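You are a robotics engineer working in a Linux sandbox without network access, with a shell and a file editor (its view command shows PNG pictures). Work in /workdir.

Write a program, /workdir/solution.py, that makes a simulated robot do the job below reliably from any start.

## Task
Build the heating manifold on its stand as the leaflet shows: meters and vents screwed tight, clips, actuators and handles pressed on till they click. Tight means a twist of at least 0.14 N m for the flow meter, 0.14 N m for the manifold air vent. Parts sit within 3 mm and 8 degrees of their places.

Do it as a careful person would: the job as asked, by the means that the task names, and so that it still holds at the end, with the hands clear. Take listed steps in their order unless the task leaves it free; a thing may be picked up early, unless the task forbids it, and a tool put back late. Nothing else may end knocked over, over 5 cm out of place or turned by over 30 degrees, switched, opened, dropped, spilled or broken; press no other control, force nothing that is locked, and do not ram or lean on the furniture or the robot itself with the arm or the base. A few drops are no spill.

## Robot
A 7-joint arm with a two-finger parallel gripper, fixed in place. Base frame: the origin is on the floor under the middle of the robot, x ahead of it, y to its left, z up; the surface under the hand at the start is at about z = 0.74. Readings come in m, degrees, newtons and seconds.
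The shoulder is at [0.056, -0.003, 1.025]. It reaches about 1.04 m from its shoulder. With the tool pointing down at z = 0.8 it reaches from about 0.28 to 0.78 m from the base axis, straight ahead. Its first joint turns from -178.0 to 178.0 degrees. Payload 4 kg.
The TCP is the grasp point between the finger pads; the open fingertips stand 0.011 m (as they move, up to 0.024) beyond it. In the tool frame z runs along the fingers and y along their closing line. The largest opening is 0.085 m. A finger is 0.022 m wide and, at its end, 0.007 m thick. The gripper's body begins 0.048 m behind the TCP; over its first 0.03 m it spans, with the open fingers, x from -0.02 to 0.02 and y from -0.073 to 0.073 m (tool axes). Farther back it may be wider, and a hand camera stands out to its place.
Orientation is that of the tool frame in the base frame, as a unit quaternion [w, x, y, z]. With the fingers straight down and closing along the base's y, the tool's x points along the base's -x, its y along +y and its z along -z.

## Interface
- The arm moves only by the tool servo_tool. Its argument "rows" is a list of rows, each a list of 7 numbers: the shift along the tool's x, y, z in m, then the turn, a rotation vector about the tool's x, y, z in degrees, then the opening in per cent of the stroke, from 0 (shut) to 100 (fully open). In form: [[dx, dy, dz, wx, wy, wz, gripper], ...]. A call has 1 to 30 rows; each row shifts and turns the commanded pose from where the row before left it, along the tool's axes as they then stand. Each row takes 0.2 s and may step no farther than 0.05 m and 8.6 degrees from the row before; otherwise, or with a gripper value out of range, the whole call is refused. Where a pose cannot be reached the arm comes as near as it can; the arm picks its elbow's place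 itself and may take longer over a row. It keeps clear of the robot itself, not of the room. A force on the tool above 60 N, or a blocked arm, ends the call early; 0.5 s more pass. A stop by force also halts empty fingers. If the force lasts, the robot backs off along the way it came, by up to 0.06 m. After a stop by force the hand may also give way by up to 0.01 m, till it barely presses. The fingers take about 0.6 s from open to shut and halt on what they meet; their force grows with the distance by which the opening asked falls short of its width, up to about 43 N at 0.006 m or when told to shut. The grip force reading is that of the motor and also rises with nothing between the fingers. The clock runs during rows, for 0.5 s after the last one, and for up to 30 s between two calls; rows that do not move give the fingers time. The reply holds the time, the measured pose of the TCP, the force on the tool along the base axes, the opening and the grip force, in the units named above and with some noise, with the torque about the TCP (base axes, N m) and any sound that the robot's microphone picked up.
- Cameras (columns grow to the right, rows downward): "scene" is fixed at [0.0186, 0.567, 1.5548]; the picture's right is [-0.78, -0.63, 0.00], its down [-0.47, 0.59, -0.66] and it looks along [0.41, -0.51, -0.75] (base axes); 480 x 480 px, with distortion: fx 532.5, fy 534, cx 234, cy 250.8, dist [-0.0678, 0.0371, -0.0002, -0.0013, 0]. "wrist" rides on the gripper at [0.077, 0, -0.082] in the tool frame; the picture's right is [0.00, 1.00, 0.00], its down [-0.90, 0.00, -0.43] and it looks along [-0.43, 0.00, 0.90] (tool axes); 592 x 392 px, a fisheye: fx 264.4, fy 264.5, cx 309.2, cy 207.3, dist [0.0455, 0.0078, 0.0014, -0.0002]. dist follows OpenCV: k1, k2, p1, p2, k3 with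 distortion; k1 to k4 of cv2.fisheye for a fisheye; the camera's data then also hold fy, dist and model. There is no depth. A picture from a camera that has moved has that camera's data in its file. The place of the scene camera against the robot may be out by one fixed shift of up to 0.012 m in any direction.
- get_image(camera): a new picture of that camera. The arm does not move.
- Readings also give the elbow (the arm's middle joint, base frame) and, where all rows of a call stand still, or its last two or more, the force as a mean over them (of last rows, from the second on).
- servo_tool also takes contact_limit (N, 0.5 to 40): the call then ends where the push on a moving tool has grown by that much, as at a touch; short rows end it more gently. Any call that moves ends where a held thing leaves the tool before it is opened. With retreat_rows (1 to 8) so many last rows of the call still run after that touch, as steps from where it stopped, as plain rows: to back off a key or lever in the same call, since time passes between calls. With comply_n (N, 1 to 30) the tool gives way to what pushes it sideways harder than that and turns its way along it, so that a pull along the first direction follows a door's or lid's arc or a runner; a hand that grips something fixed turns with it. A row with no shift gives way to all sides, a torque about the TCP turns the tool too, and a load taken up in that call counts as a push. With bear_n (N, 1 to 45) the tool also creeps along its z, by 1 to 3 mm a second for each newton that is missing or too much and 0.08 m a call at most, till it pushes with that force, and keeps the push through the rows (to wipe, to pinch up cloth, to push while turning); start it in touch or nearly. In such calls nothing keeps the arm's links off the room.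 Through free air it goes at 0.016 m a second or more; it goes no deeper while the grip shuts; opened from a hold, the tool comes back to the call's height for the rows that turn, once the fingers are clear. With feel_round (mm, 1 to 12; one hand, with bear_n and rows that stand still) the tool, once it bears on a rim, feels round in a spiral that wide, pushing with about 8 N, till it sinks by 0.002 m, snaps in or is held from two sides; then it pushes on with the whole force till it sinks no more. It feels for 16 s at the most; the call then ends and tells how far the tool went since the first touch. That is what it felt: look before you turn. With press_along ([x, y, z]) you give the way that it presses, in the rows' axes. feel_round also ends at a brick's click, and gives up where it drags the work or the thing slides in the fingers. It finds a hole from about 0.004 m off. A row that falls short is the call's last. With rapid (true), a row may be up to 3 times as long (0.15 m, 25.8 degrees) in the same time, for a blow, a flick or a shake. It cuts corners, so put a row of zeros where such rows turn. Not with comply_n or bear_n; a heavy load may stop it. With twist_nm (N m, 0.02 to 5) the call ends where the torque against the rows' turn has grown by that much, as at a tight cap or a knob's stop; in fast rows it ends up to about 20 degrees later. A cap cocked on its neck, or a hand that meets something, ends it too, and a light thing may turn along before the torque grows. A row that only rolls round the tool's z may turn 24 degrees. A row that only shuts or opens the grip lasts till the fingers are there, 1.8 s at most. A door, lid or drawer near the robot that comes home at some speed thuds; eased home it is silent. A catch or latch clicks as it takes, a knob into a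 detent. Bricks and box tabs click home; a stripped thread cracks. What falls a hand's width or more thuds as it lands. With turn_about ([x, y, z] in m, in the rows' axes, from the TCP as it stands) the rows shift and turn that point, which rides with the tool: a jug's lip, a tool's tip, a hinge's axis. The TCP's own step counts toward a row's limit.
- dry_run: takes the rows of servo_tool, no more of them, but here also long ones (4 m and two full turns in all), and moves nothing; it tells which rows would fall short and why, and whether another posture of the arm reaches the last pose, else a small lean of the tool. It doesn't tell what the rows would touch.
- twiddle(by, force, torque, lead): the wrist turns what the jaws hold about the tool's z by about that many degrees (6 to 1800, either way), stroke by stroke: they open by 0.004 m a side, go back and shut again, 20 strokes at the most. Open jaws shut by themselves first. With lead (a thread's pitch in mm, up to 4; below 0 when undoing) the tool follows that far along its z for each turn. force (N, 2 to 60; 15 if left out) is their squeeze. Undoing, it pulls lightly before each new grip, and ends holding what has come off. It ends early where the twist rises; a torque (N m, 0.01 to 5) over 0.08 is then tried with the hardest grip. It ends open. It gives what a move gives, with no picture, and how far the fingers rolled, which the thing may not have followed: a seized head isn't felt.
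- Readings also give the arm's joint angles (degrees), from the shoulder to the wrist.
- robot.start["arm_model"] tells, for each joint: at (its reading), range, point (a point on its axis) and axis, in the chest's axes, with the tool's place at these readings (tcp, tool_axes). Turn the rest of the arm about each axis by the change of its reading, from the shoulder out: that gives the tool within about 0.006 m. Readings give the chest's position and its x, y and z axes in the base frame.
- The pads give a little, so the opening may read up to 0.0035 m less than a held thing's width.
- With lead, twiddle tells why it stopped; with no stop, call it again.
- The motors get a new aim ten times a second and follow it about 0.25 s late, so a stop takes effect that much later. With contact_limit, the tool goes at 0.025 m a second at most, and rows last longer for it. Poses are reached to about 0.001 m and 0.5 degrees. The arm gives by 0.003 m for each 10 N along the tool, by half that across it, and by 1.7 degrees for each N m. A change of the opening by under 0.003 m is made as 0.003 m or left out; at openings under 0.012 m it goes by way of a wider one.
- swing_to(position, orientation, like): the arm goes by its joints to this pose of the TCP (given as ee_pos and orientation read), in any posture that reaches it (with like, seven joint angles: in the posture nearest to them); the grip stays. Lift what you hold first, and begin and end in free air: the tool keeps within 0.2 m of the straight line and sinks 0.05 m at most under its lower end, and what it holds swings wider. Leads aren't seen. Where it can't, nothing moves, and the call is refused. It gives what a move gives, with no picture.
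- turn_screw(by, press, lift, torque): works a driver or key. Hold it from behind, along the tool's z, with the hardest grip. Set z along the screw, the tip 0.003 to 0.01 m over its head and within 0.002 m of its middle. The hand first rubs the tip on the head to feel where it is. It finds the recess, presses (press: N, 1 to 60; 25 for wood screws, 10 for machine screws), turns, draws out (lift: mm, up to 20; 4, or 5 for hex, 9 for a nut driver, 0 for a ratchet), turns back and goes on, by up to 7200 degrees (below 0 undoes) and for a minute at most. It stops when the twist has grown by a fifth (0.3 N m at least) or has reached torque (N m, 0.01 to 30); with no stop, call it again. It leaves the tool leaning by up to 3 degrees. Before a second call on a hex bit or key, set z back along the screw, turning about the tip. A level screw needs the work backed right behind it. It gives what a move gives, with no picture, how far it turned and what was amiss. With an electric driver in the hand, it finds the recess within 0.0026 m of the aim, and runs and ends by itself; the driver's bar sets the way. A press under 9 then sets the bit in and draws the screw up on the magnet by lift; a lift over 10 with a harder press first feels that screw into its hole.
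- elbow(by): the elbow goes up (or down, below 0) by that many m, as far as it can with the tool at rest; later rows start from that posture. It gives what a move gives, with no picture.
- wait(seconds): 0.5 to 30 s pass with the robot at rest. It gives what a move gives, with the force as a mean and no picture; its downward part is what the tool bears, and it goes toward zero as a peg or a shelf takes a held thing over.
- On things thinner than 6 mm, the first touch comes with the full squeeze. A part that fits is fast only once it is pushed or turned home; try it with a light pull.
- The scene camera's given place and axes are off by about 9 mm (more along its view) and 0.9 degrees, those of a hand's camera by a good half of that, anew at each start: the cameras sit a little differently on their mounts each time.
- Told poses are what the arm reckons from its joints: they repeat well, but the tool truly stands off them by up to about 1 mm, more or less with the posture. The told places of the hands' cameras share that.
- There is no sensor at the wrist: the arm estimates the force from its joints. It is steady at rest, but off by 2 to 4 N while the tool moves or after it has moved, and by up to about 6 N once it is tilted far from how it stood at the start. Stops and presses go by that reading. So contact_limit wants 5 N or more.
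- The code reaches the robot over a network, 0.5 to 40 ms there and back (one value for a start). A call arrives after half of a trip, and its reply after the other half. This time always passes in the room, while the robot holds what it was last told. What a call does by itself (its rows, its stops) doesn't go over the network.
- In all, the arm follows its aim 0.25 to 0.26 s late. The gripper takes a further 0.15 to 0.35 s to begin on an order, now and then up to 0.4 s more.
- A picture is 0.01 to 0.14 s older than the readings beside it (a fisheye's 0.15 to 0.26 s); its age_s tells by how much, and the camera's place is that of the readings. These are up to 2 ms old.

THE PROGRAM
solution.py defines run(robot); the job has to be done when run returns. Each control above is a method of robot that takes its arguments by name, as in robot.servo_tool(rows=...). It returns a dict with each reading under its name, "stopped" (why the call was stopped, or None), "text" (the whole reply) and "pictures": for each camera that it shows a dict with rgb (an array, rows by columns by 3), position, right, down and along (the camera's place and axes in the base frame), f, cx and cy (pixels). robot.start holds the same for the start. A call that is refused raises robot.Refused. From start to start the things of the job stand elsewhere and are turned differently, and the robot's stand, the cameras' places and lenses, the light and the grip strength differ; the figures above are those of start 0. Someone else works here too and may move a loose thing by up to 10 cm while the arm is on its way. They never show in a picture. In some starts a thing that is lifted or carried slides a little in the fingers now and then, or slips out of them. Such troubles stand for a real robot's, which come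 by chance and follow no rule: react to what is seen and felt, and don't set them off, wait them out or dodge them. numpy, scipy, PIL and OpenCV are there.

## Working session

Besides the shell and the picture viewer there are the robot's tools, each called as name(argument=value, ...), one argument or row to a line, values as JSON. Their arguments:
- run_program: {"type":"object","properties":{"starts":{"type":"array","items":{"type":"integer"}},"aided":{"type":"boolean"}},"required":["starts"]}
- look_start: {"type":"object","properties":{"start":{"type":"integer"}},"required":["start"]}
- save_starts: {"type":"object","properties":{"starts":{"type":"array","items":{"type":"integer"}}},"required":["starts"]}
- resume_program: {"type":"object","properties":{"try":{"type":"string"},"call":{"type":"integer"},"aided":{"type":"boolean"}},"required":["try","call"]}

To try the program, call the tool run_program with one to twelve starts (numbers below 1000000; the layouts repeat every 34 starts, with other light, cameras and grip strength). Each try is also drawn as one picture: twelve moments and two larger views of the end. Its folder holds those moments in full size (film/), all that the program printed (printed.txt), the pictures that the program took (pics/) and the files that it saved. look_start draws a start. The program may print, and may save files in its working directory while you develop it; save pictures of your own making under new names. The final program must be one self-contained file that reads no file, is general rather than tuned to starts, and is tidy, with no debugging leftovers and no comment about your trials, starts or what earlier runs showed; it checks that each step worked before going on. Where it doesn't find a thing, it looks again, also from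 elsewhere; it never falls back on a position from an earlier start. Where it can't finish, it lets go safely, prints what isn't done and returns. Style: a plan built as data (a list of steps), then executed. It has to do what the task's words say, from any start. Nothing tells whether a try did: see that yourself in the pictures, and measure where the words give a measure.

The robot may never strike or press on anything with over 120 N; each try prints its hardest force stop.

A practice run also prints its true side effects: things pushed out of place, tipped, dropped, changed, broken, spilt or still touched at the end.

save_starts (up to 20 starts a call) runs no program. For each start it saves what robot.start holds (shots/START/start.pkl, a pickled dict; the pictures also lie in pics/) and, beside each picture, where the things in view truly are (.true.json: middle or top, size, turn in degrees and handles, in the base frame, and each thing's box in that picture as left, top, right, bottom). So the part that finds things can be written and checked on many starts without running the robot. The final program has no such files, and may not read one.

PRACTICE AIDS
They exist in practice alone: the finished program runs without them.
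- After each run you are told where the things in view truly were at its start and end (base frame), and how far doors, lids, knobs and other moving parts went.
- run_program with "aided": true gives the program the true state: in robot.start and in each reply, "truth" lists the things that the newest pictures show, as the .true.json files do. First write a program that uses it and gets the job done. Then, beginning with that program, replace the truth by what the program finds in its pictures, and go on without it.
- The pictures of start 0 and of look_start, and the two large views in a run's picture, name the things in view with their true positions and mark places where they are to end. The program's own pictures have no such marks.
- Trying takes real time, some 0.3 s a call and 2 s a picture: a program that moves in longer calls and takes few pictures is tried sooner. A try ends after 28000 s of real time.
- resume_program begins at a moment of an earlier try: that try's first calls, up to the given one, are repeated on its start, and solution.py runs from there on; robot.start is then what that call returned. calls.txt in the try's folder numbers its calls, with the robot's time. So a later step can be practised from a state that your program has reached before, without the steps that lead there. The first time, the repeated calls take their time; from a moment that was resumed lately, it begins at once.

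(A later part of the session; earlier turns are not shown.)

View /workdir/runs/046_start157/film.png

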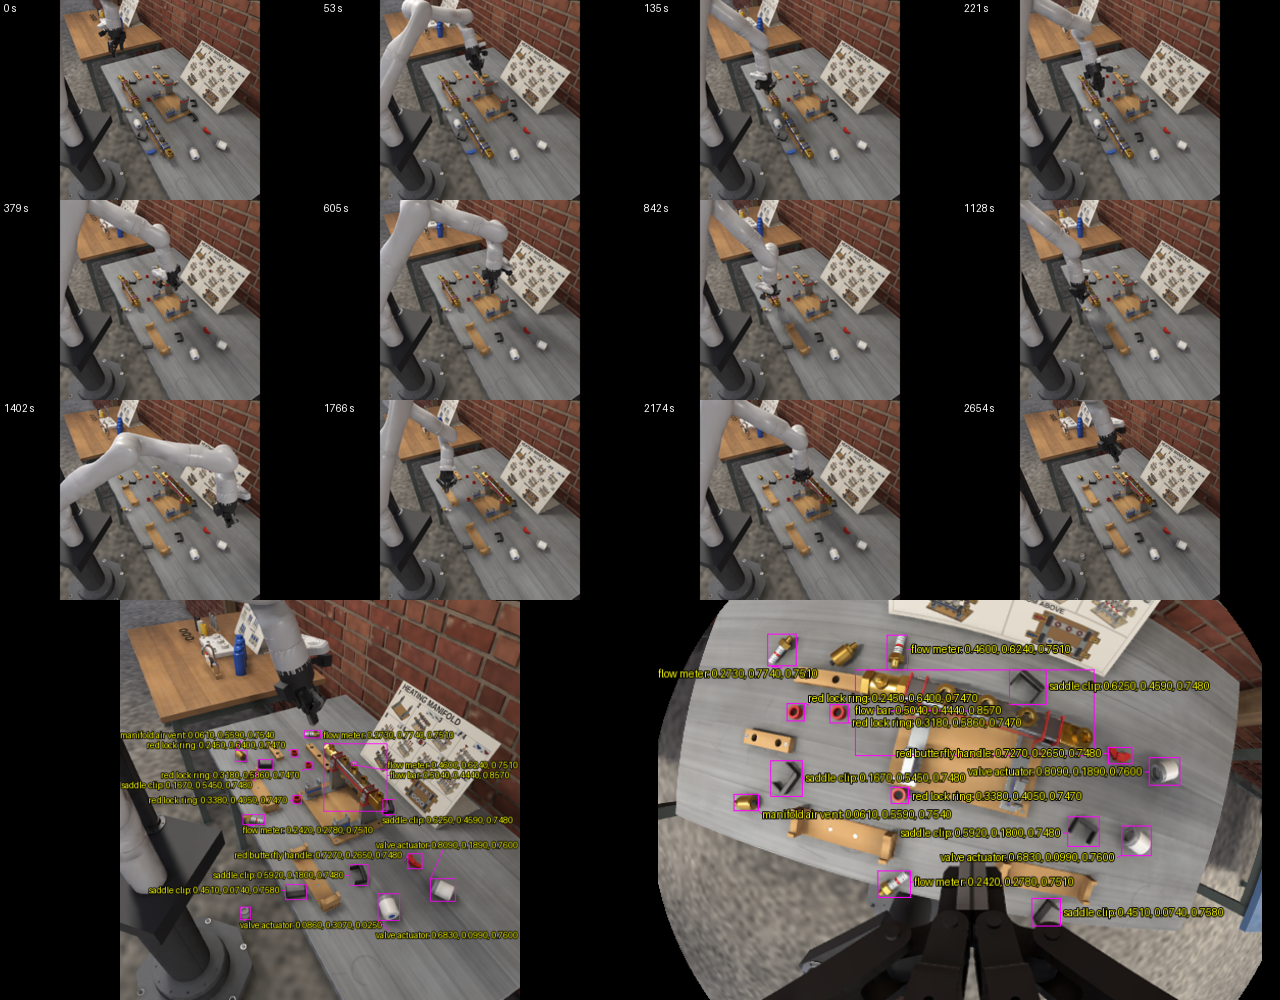

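```bash
cd /workdir && cat runs/046_start157/printed.txt | head -60 && sed -n 100,175p runs/046_start157/calls.txt | cut -c1-260
```

```text
Setback: stopped in row 4: the held thing left the tool; the commanded pose is now the measured one
Setback: no return bar is found
Setback: no return bar is found
Setback: no return bar is found
Setback: no return bar is found
Setback: no return bar is found
Setback: no return bar is found
Setback: no return bar is found
Setback: no return bar is found
Setback: no return bar is found
Setback: no return bar is found
Setback: no return bar is found
Not done: return bar, saddle clip, saddle clip, saddle clip, saddle clip, blue handle, red handle, flow meter, flow meter, flow meter, lock ring, lock ring, lock ring, air vent, air vent, actuator, actuator, actuator
100 208.9 s servo_tool
101 210.6 s servo_tool
102 213.9 s servo_tool
103 216.0 s swing_to
104 217.0 s wait
105 217.1 s get_image
106 219.7 s swing_to
107 220.7 s wait
108 220.7 s get_image
109 236.0 s swing_to
110 241.8 s swing_to
111 243.1 s servo_tool
112 244.6 s servo_tool
113 245.6 s wait
114 245.7 s get_image
115 247.2 s servo_tool
116 248.1 s servo_tool
117 249.0 s servo_tool
118 249.9 s servo_tool
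119 250.8 s servo_tool
120 253.7 s servo_tool
121 254.6 s servo_tool
122 256.0 s servo_tool
123 256.9 s servo_tool
124 257.9 s wait
125 257.9 s get_image
126 259.7 s servo_tool
127 261.0 s servo_tool
128 262.5 s swing_to
129 263.5 s wait
130 263.5 s get_image
131 266.2 s swing_to
132 267.2 s wait
133 267.3 s get_image
134 276.3 s swing_to
135 277.4 s wait
136 277.4 s get_image
137 280.3 s swing_to
138 281.3 s wait
139 281.3 s get_image
140 283.0 s swing_to
141 284.1 s wait
142 284.1 s get_image
143 286.0 s swing_to
144 287.0 s wait
145 287.0 s get_image
146 289.0 s swing_to
147 290.1 s wait
148 290.1 s get_image
149 293.4 s swing_to
150 294.5 s wait
151 294.5 s get_image
152 296.5 s swing_to
153 297.6 s wait
154 297.6 s get_image
155 299.3 s swing_to
156 300.3 s wait
157 300.3 s get_image
158 301.6 s swing_to
159 302.7 s wait
160 302.7 s get_image
161 304.6 s swing_to
162 305.6 s wait
163 305.6 s get_image
164 332.2 s swing_to
165 333.3 s wait
166 333.3 s get_image
167 337.2 s swing_to
168 338.2 s wait
169 338.2 s get_image
170 342.2 s swing_to
171 343.3 s wait
172 343.3 s get_image
173 359.1 s swing_to
174 360.1 s wait
175 360.1 s get_image
```

```bash
cd /workdir && ./py -m tmp.v2 046_start157 100 200; ls runs/046_start157 runs/046_start157/film
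```

```text
[(103, 709, 289, 890), (111, 709, 289, 840), (117, 644, 111, 875), (128, 506, 84, 1089), (132, 404, 270, 1057), (139, 416, 195, 928), (151, 417, 195, 879), (157, 447, 186, 994), (160, 498, 29, 971), (164, 61, 557, 1046), (167, 294, 501, 1028), (170, 357, 345, 1043), (173, 543, 182, 1043), (176, 625, 4, 1044), (180, 830, 210, 1044), (183, 701, 297, 1046), (186, 524, 474, 1046), (189, 436, 601, 1044), (192, 249, 764, 1046), (196, 242, 315, 949), (199, 348, 456, 897)]
runs/046_start157:
calls.txt
film
film.png
pics
printed.txt
solution.py

runs/046_start157/film:
00_0s.png
01_53s.png
02_135s.png
03_221s.png
04_379s.png
05_605s.png
06_842s.png
07_1128s.png
08_1402s.png
09_1766s.png
10_2174s.png
11_2654s.png
[29 Dec 16:55] Run 031 (12 starts, 2 h): programs run IN MY SANDBOX -> 7 died of OOM (4 GB). Must cut memory (<250MB each). Results: 21 ok; 2 (return bar reversed), 6 (far clip), 7 (red handle lost), 9 (clips unpickable) failed.
[29 Dec] fixed: memory 300MB, bar flip (BAR_ENDS), duplicates, no hub grip (wedges on finger), push replaces drag. Batch 032 = 0,1,2,4,5,6,7,8,9; dev/mon.sh = memory monitor; dev/slips.py, dev/tr.py (truth per pic), dev/sv.py+t3 (offline survey test), dev/ex.py
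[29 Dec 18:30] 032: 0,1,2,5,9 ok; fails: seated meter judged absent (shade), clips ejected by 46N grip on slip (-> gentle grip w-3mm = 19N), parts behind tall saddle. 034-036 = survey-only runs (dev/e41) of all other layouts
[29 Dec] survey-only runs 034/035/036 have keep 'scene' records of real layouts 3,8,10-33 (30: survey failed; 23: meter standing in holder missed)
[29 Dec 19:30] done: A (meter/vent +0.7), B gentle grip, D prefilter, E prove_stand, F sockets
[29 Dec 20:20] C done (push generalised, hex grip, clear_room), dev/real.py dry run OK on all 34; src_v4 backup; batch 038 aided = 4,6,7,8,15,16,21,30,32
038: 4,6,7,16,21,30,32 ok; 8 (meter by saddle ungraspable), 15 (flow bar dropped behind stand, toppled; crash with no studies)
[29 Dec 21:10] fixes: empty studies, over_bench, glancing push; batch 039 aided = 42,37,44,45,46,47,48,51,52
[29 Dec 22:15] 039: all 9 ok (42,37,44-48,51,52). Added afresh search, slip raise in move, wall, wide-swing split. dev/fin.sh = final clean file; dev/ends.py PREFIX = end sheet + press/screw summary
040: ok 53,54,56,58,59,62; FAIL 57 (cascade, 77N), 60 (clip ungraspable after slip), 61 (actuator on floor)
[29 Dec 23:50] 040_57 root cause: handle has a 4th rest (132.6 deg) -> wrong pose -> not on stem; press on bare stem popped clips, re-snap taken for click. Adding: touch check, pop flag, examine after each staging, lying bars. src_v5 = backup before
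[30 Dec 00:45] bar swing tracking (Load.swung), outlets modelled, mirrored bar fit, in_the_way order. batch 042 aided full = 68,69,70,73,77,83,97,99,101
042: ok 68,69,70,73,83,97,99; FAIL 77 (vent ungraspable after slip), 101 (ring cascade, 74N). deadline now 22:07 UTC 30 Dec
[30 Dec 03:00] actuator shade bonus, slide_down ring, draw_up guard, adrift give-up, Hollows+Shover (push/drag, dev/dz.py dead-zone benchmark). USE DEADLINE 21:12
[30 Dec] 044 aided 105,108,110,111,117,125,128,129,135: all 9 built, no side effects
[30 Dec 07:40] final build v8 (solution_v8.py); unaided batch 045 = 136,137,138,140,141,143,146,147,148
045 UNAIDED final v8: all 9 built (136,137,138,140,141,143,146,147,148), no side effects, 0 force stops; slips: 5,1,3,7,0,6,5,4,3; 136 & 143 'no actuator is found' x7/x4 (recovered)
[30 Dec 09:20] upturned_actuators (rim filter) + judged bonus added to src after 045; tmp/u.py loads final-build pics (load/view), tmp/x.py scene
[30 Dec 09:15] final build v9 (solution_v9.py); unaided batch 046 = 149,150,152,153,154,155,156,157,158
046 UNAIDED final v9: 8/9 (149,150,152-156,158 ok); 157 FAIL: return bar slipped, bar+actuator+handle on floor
```

```bash
cd /workdir && ./py -m tmp.v 046_start157 103 111 117 128 132 139 151 157 160; ls runs/046_start157/pics | head -50
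```

```text
000_scene.json
000_scene.png
000_wrist.json
000_wrist.png
005_wrist.json
005_wrist.png
008_wrist.json
008_wrist.png
012_wrist.json
012_wrist.png
016_wrist.json
016_wrist.png
019_wrist.json
019_wrist.png
023_wrist.json
023_wrist.png
027_wrist.json
027_wrist.png
031_wrist.json
031_wrist.png
036_wrist.json
036_wrist.png
040_wrist.json
040_wrist.png
044_wrist.json
044_wrist.png
048_wrist.json
048_wrist.png
051_wrist.json
051_wrist.png
055_wrist.json
055_wrist.png
058_wrist.json
058_wrist.png
062_wrist.json
062_wrist.png
066_wrist.json
066_wrist.png
069_wrist.json
069_wrist.png
073_wrist.json
073_wrist.png
076_wrist.json
076_wrist.png
080_wrist.json
080_wrist.png
084_wrist.json
084_wrist.png
090_wrist.json
090_wrist.png
```

View /workdir/tmp/m.png

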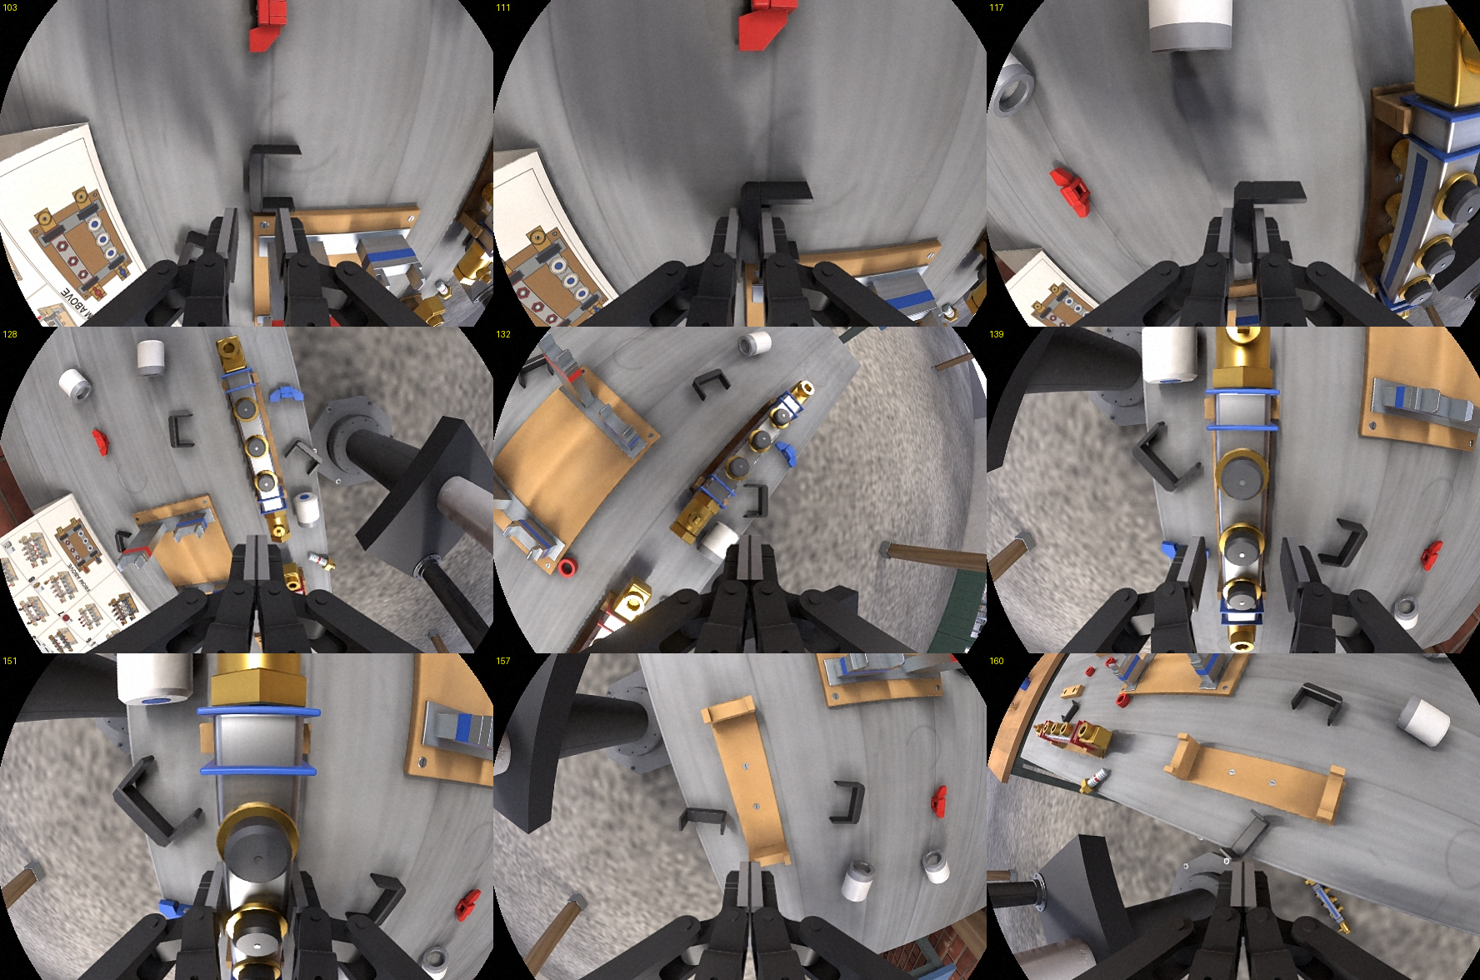

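```bash
cd /workdir && cat src/h_hand.py
```

```text
# ---------------------------------------------------------------- picking up and setting down

TIGHT = 0.2                             # N m
GENTLY, SLACK = 3 * MM, 8               # how far under its width a small part is gripped; the least force of a grip (N)


class Stuck(Setback):
    """A part stays where it is under a light pull."""


class Load:
    """What the fingers hold, with its pose H in the tool frame. Where its edges showed as it was gripped tells how it slides."""

    def __init__(self, thing, width, H, view, bodies):
        self.thing, self.width, shape = thing, width, thing.kind.shape
        others = [*bodies, *((fingers, view.tool) for fingers in finger_shapes(round(view.width / MM)))]
        if lean_of(view.tool) < 15:
            H = self.as_seen(H, view, lambda _: others)
        points, pixels, normals, change, _ = outline(shape, view.tool @ H, view, others, 1.5)
        offsets, scores = edge_profiles(view, pixels, normals, 0 * change, 2.5)
        plain = scores[:, 0] > 0.15
        self.points, self.normals = apply(inverse(view.tool @ H), points[plain]), normals[plain]
        self.H, self.bias, self.down = H, normals[plain] * offsets[plain, :1], -view.tool[2, :3]

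    def as_seen(self, H, view, others):
        """H, or where the picture plainly shows the thing to stand along the pads."""
        def tried(offset, play):
            T = view.tool @ at(offset) @ H
            return fit(self.thing.kind.shape, T, [view], (play, 0.35, 0, 0, 0, 0), others, (5, 3), view.tool[:3, :3])

        T, support = max((tried(offset, 0.35) for offset in (0, -3, 3, -6, 6)), key=lambda result: result[1])
        log('  grip', self.thing.kind.name, round(tried(0, 0)[1], 2), round(support, 2), round((inverse(view.tool) @ T - H)[0, 3] / MM, 1)) if support > tried(0, 0)[1] + 0.1 else 0  # DBG
        return shift((inverse(view.tool) @ T - H)[0, 3]) @ H if support > tried(0, 0)[1] + 0.2 else H

    def traced(self, view, H, play):
        """The pose near H in which the edges show again, and the share of them that do. play: how unsure H is."""
        pads, gone = Z * fingertip(self.width) * 0.7, np.zeros(3)
        stiffness = len(self.points) / 40 / (play * np.array([MM, MM, np.radians(2)])) ** 2
        for reach in (5, 3):
            points = apply(view.tool @ H, self.points)
            pixels = view.project(points)
            gain = np.stack([((view.project(points + e * 1e-4) - pixels) * self.normals).sum(1) / 1e-4 for e in view.tool[:3, :3].T], 1)
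            J = np.c_[gain[:, 0], gain[:, 2], np.cross(apply(H, self.points) - pads, gain)[:, 1]]
            profiles = edge_profiles(view, pixels + self.bias, self.normals, np.zeros((len(points), 3)), reach)
            x, support = agree(J, *profiles, stiffness, -gone, reach / 2)
            H, gone = nudged(H, np.array([x[0], 0, x[1], 0, x[2], 0]), pads), gone + x
        return H, float(support.mean())

    @property
    def dangles(self):
        """Whether it is a bar held by a port, which swings far under its own weight."""
        return self.thing.kind in BARS.values() and abs(self.H[1, 0]) > 0.9

    def swung(self, view):
        """The pose that shows best among all swings about the pads."""
        hand, pads = [(shape, view.tool) for shape in hand_in_view(round(view.width / MM))], apply(self.H, Z * 25 * MM)
        starts = [view.tool @ nudged(self.H, np.r_[0, 0, 0, Y * np.radians(swing)], pads) for swing in range(-72, 73, 6)]
        fits = [fit(self.thing.kind.shape, T, [view], (1.5, 0.3, 1.5, 0.3, 2, 0.3), lambda _: hand, (6, 3), view.tool[:3, :3]) for T in starts]
        log('  swung', [round(f[1], 2) for f in fits])  # DBG
        return inverse(view.tool) @ max(fits, key=lambda result: result[1])[0]

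    def follow(self, view):
        """Bring the pose up to date, if the picture plainly shows that the load has slid down or turned."""
        if self.dangles and self.traced(view, self.H, 0.1)[1] < 0.4:
            self.H = self.swung(view)
            return
        if len(self.points) < 20:
            return
        pads, down = Z * fingertip(self.width) * 0.7, -view.tool[2, :3]
        slides = [unit(way * (1, 0, 1)) * MM * length for way in (down, self.down) for length in (0, 2.5, 5, 7.5, 10)]
        before, best = self.H, self.traced(view, self.H, 0.1)[1] + 0.05
        still = best - 0.05  # DBG
        for slide, swing in itertools.product(np.unique(np.round(slides, 4), axis=0), (0, -8, 8, -16, 16)):
            H, support = self.traced(view, nudged(before, np.r_[slide, Y * np.radians(swing)], pads), 0.7)
            support -= 0.006 * (np.linalg.norm(slide) / MM + abs(swing))
            if support > best:
                self.H, best = H, support
        self.down = down
        kind = self.thing.kind  # DBG
        log('  inhand', kind.name, len(self.points), round(still, 2), *([] if self.H is before else ['SLID', round(best, 2), np.round((apply(self.H @ inverse(before), pads) - pads) / MM, 1), np.round(Rotation.from_matrix((self.H @ inverse(before))[:3, :3]).as_rotvec(degrees=True)[1], 1)]))  # DBG
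        keep('inhand', kind.name, before, self.H, self.width)  # DBG


class Hand:
    def __init__(self, arm, scene):
        self.arm, self.scene, self.load = arm, scene, None

    def reach_round(self, thing, grasp):
        """Bring the open fingers round a thing, after a last look at it."""
        arm, scene = self.arm, self.scene
        arm.travel(scene.terrain(), shift(z=HOVER) @ thing.T @ grasp.G, grasp.joints)
        arm.jaws(grasp.opening)
        now = scene.rejudged(thing, [scene.study(scene.view())])
        moved = np.linalg.norm(apply(now.T, grasp.G[:3, 3]) - apply(thing.T, grasp.G[:3, 3]))
        log('  hover', thing.kind.name, round(now.sure, 2), round(now.seen, 2), np.round((now.centre - thing.centre) / MM, 1), round(angle(now.T[:3, 0], thing.T[:3, 0]), 1))  # DBG
        if now.sure < GONE / 2 and now.seen > 0.3 and thing.on_bench or now.sure > GONE and moved > 6 * MM:
            raise Setback(f"the {thing.kind.name} is not where it was")
        if now.sure > GONE:
            thing.T = now.T
        goal = thing.T @ grasp.G
        arm.settle(shift(z=0.03) @ goal)
        if arm.lower(0.03) and arm.tool[2, 3] > goal[2, 3] + 3 * MM:
            raise Setback("the fingers meet something")
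        arm.hold()

    def grip(self, opening):
        """Close the fingers to an opening, and all the way if they are slack there."""
        self.arm.jaws(opening)
        self.arm.hold(2)
        if opening and self.arm.squeeze < SLACK:
            self.grip(0)

    def pick(self, thing, grasp):
        arm, small = self.arm, thing.kind in SMALL_PARTS
        self.reach_round(thing, grasp)
        x, _, z = (inverse(arm.tool) @ thing.T @ grasp.G)[:3, 3]
        self.grip(grasp.width - GENTLY if small and thing.on_bench else 0)
        if not -5 * MM < arm.width - grasp.width < 3 * MM:
            if arm.width < 3 * MM:
                self.scene.missed(thing)
            arm.jaws(grasp.opening)
            raise Setback(f"the fingers did not close well on the {thing.kind.name}")
        self.load = Load(thing, grasp.width, shift(x, 0, z) @ inverse(grasp.G), self.scene.view(), self.scene.bodies(thing))
        keep('grip', thing.kind.name, self.load.H, self.scene.mount)  # DBG
        arm.load = apply(self.load.H, thing.kind.shape.skin(10))
        self.scene.forget(thing)
        self.draw_up(0.015, *((6, 0.7 * MM) if small and not thing.on_bench else (20, 5 * MM)))
        arm.rise(0.04)
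        self.check_load()
        if self.load.dangles:
            self.look_at_load()

    def draw_up(self, height, pull, step):
        """Lift the load, but leave it where it is if that takes more than a pull."""
        thing, T = self.load.thing, self.arm.tool @ self.load.H
        if self.arm.move(shift(z=height) @ self.arm.aim, step, contact_limit=pull) and not self.slipped():
            self.let_go(T)
            raise Stuck(f"the {thing.kind.name} is stuck")
        self.check_load()

    def slipped(self):
        if self.arm.opening and self.arm.squeeze < SLACK:
            self.grip(self.arm.opening)
        return self.arm.width < self.load.width - 7 * MM

    def check_load(self):
        if self.slipped():
            raise Setback(f"the {self.load.thing.kind.name} has slipped out")

    def look_at_load(self):
        """See how the load sits between the fingers now. Returns the view."""
        view = self.scene.view()
        self.check_load()
        self.load.follow(view)
        self.arm.load = apply(self.load.H, self.load.thing.kind.shape.skin(10))
        return view

    def carry(self, T, joints, height):
        """Take the load to a height over a pose. Returns a view from there."""
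        self.arm.travel(self.scene.terrain(), shift(z=height + 0.01) @ T @ inverse(self.load.H), joints)
        return self.look_at_load()

    def lower_to(self, T, height, beyond):
        """Lower the load from a height over a pose till it bears, or that far beyond. Returns how far over the pose it stays."""
        goal = T @ inverse(self.load.H)
        width = self.load.width
        if np.isinf(self.scene.terrain().strain((shift(z=3 * MM) @ goal)[None], width, width + PLAY)[0][0]):
            raise Setback("the hand has no room there, as it now holds the part")
        self.arm.settle(shift(z=height) @ goal)
        touched = self.arm.lower(height + beyond)
        self.arm.hold(3)
        self.check_load()
        log('  set', self.load.thing.kind.name, touched, np.round((self.arm.tool - goal)[:3, 3] / MM, 1), self.arm.force, self.arm.heard)  # DBG
        return self.arm.tool[2, 3] - goal[2, 3]

    def let_go(self, T):
        """Leave the load in a pose, and lift the hand off it."""
        thing = self.load.thing
        self.arm.jaws(self.load.width + PLAY * 1.4)
        self.arm.hold(2)
        thing.T, self.load, self.arm.load = T, None, NO_LOAD
        self.scene.things.append(thing)
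        self.arm.rise(0.06, 0.012)

    def put_down(self, T, joints):
        self.carry(T, joints, 0.025)
        if self.lower_to(T, 0.02, 0.012) > 8 * MM:
            raise Setback("something is in the way on the bench")
        self.let_go(T)

    def shift_thing(self, thing, move):
        self.pick(thing, move.grasp)
        self.put_down(move.T, move.joints)
        thing.tries = 0

    def shove(self, thing, shove):
        """Slide a thing over the bench."""
        arm = self.arm
        arm.jaws(0)
        self.scene.mishaps.append(shove.first)
        arm.travel(self.scene.terrain(), shift(z=HOVER) @ shove.first, shove.joints)
        arm.jaws(shove.opening)
        arm.settle(shift(z=0.025) @ shove.first)
        if not arm.lower(0.025) or arm.tool[2, 3] < shove.first[2, 3] + 2 * MM:
            trail, entry = [arm.aim], (shove.at_part - shove.first)[:3, 3]
            if not (entry.any() and arm.move(pose(entry) @ arm.aim, 0.004, contact_limit=8)):
                trail = (self.drag if shove.opening else self.push)(thing, shove, trail)
            for stop in reversed(trail):
                arm.move(shift(z=MM) @ stop, 0.006, contact_limit=12)
        arm.rise(0.06, 0.01)

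    def push(self, thing, shove, trail):
        """Push a thing along with the shut fingertips. Returns the poses by which these came, to go back by."""
        arm, start, skin = self.arm, self.arm.aim, apply(thing.T, thing.kind.shape.skin(4))
        leads = np.outer(np.arange(40) * MM, unit(shove.way))
        lead = leads[(finger_shapes(0)[0].outside(apply(inverse(shove.at_part), skin - leads[:, None])).min(1) < 0).argmax()]
        arm.move(pose(lead + shove.way + Z * MM) @ start, 0.004, contact_limit=12)
        thing.T = pose((arm.tool - start)[:3, 3] * (1, 1, 0) - lead) @ thing.T
        return trail + [start]

    def drag(self, thing, shove, trail):
        """Pinch a thing, draw it along and let go. Returns the poses to go back by: none, unless the pinch was empty."""
        arm, start = self.arm, self.arm.aim
        self.grip(0)
        if arm.width > 2 * MM:
            self.grip(max(arm.width - 2 * MM, 0))
            with contextlib.suppress(Setback):
                arm.move(pose(shove.way + Z * MM) @ start, 0.004, contact_limit=12)
            thing.T, trail = pose((arm.tool - start)[:3, 3] * (1, 1, 0)) @ thing.T, []
        arm.jaws(shove.opening)
        arm.hold(2)
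        return trail

    def feel_in(self):
        """Let the load feel round for its hole. Returns how far it sank."""
        arm, before = self.arm, self.arm.tool[2, 3]
        arm.hold(10, bear_n=8, feel_round=3, press_along=(-arm.tool[2, :3]).tolist())
        arm.aim = arm.tool
        arm.hold(2)
        return before - arm.tool[2, 3]

    def slide_down(self, T):
        """Let go of a ring that is cocked on its tube and push it to a pose with the fingertips. Returns whether it is there."""
        arm, gap = self.arm, 19 * MM
        self.let_go(T)
        goal = pose(apply(T, Z * (RING_HEIGHT * MM + fingertip(gap))), arm.tool[:3, :3])
        arm.settle(shift(z=0.05) @ goal)
        arm.jaws(gap)
        there = arm.lower(0.056) and abs(arm.tool[2, 3] - goal[2, 3]) < 3 * MM
        log('  slid', there, np.round((arm.tool - goal)[:3, 3] / MM, 1))  # DBG
        arm.rise(0.06, 0.012)
        return there

    def bear_down(self, thing):
        """Press on a part with the shut fingertips, harder and harder, till it clicks. Returns whether they met it."""
        arm, rolls = self.arm, (90, 270) if thing.kind in HANDLES.values() else (0, 90, 180, 270)
        top = apply(thing.T, Z * (1 - thing.kind.shape.cast(Z, -Z[None])[0][0])) + Z * fingertip(0)
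        tools = np.array([pose(top) @ turn(Z, heading(thing.T[:3, 0]) + roll) @ DOWN for roll in rolls])
        cost, joints = self.scene.terrain(thing).strain(shift(z=3 * MM) @ tools, 0, 0)
        k = (cost + np.abs(joints - arm.joints).sum(1) / 400).argmin()
        if np.isinf(cost[k]):
            raise Setback(f"no room to press the {thing.kind.name}")
        arm.jaws(0)
        arm.travel(self.scene.terrain(), shift(z=0.025) @ tools[k], joints[k])
        arm.settle(shift(z=0.015) @ tools[k])
        arm.lower(0.021, 6)
        met = arm.tool[2, 3] > tools[k, 2, 3] - 4 * MM
        log('  touch', thing.kind.name, np.round((arm.tool - tools[k])[:3, 3] / MM, 1))  # DBG
        for force in range(15, 46, 6):
            if met and "snap" not in arm.heard and "pop" not in arm.heard:
                arm.hold(8, bear_n=force)
        log('  press', thing.kind.name, np.round((arm.tool - tools[k])[:3, 3] / MM, 1), arm.force, arm.heard)  # DBG
        arm.rise(0.06)
        return met

    def press(self, thing):
        """Press a part on. A click after a pop may be that of another part, and does not count."""
        if not self.bear_down(thing):
            self.scene.forget(thing)
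            raise Setback(f"the {thing.kind.name} is not on its seat")
        if "snap" not in self.arm.heard or "pop" in self.arm.heard:
            raise Setback(f"the {thing.kind.name} does not click")

    def screw(self, thing):
        """Turn a part in from above till the twist tells that it is tight."""
        arm, terrain = self.arm, self.scene.terrain(thing)
        ways = grasps(thing, terrain, lean=0)
        tight = [np.isinf(terrain.strain(np.array([thing.T @ at(z=-5) @ way.G @ turn(Z, roll) for roll in (-45, -20, 20, 45)]),
                                         way.width, way.width + 0.01)[0]).sum() for way in ways]
        if not ways:
            raise Setback(f"no room to turn the {thing.kind.name}")
        way = ways[np.argmin(tight)]
        self.reach_round(thing, way)
        z = arm.tool[2, 3]  # DBG
        for _ in range(4):
            stopped = arm.order(arm.robot.twiddle, by=1080, force=15, torque=TIGHT, lead=1.5)["stopped"]
            if stopped:
                break
        log('  screw', thing.kind.name, min(tight), stopped, round((arm.tool[2, 3] - z) / MM, 1), arm.heard)  # DBG
        arm.aim = arm.tool
        arm.jaws(way.width + PLAY * 1.4)
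        arm.hold(2)
        arm.rise(0.06, 0.012)
        if "torque asked" not in (stopped or ""):
            raise Setback(f"the {thing.kind.name} does not get tight")

    def lay_down(self):
        """Leave the load on a free spot of the bench, in whichever rest the present grip allows."""
        scene, load = self.scene, self.load
        self.look_at_load()
        held = [Grasp(inverse(load.H), load.width, 0, joints=self.arm.joints)]
        moves_by_drop = (move_aside(load.thing, at(z=drop) @ scene.stand.T, scene.terrain(), held) for drop in (0, 3, 7, 15))
        move = next(filter(None, moves_by_drop), None)
        if move is None:
            raise Setback(f"no place to lay the {load.thing.kind.name} down")
        self.put_down(move.T, move.joints)

    def back_off(self):
        self.arm.aim = self.arm.tool
        if self.arm.tool[2, 3] < self.scene.terrain().under(self.arm.tool[:3, 3], 44) + 0.07:
            self.arm.rise(0.05, 0.01)

    def stand_clear(self):
        if self.load:
            self.recover([])
        self.scene.look_at(self.scene.stand.centre, 0.4)

    def recover(self, seats):
        """After a setback: rise clear, lay down what the fingers still hold, or look for it, also on the seats."""
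        arm, scene = self.arm, self.scene
        for _ in range(3):
            if not (self.load and self.slipped()):
                scene.mishaps += [arm.bound_for, arm.tool]
            self.back_off()
            if self.load and not self.slipped():
                with contextlib.suppress(*TROUBLES):
                    self.lay_down()
            if not self.load:
                return
            if self.slipped():
                break
        else:
            arm.lower(arm.tool[2, 3] - BENCH)
            if not self.slipped():
                return self.let_go(arm.tool @ self.load.H)
            self.back_off()
        kind, self.load, arm.load = self.load.thing.kind, None, NO_LOAD
        scene.search_for(kind, np.r_[arm.tool[:2, 3], BENCH], seats)
```

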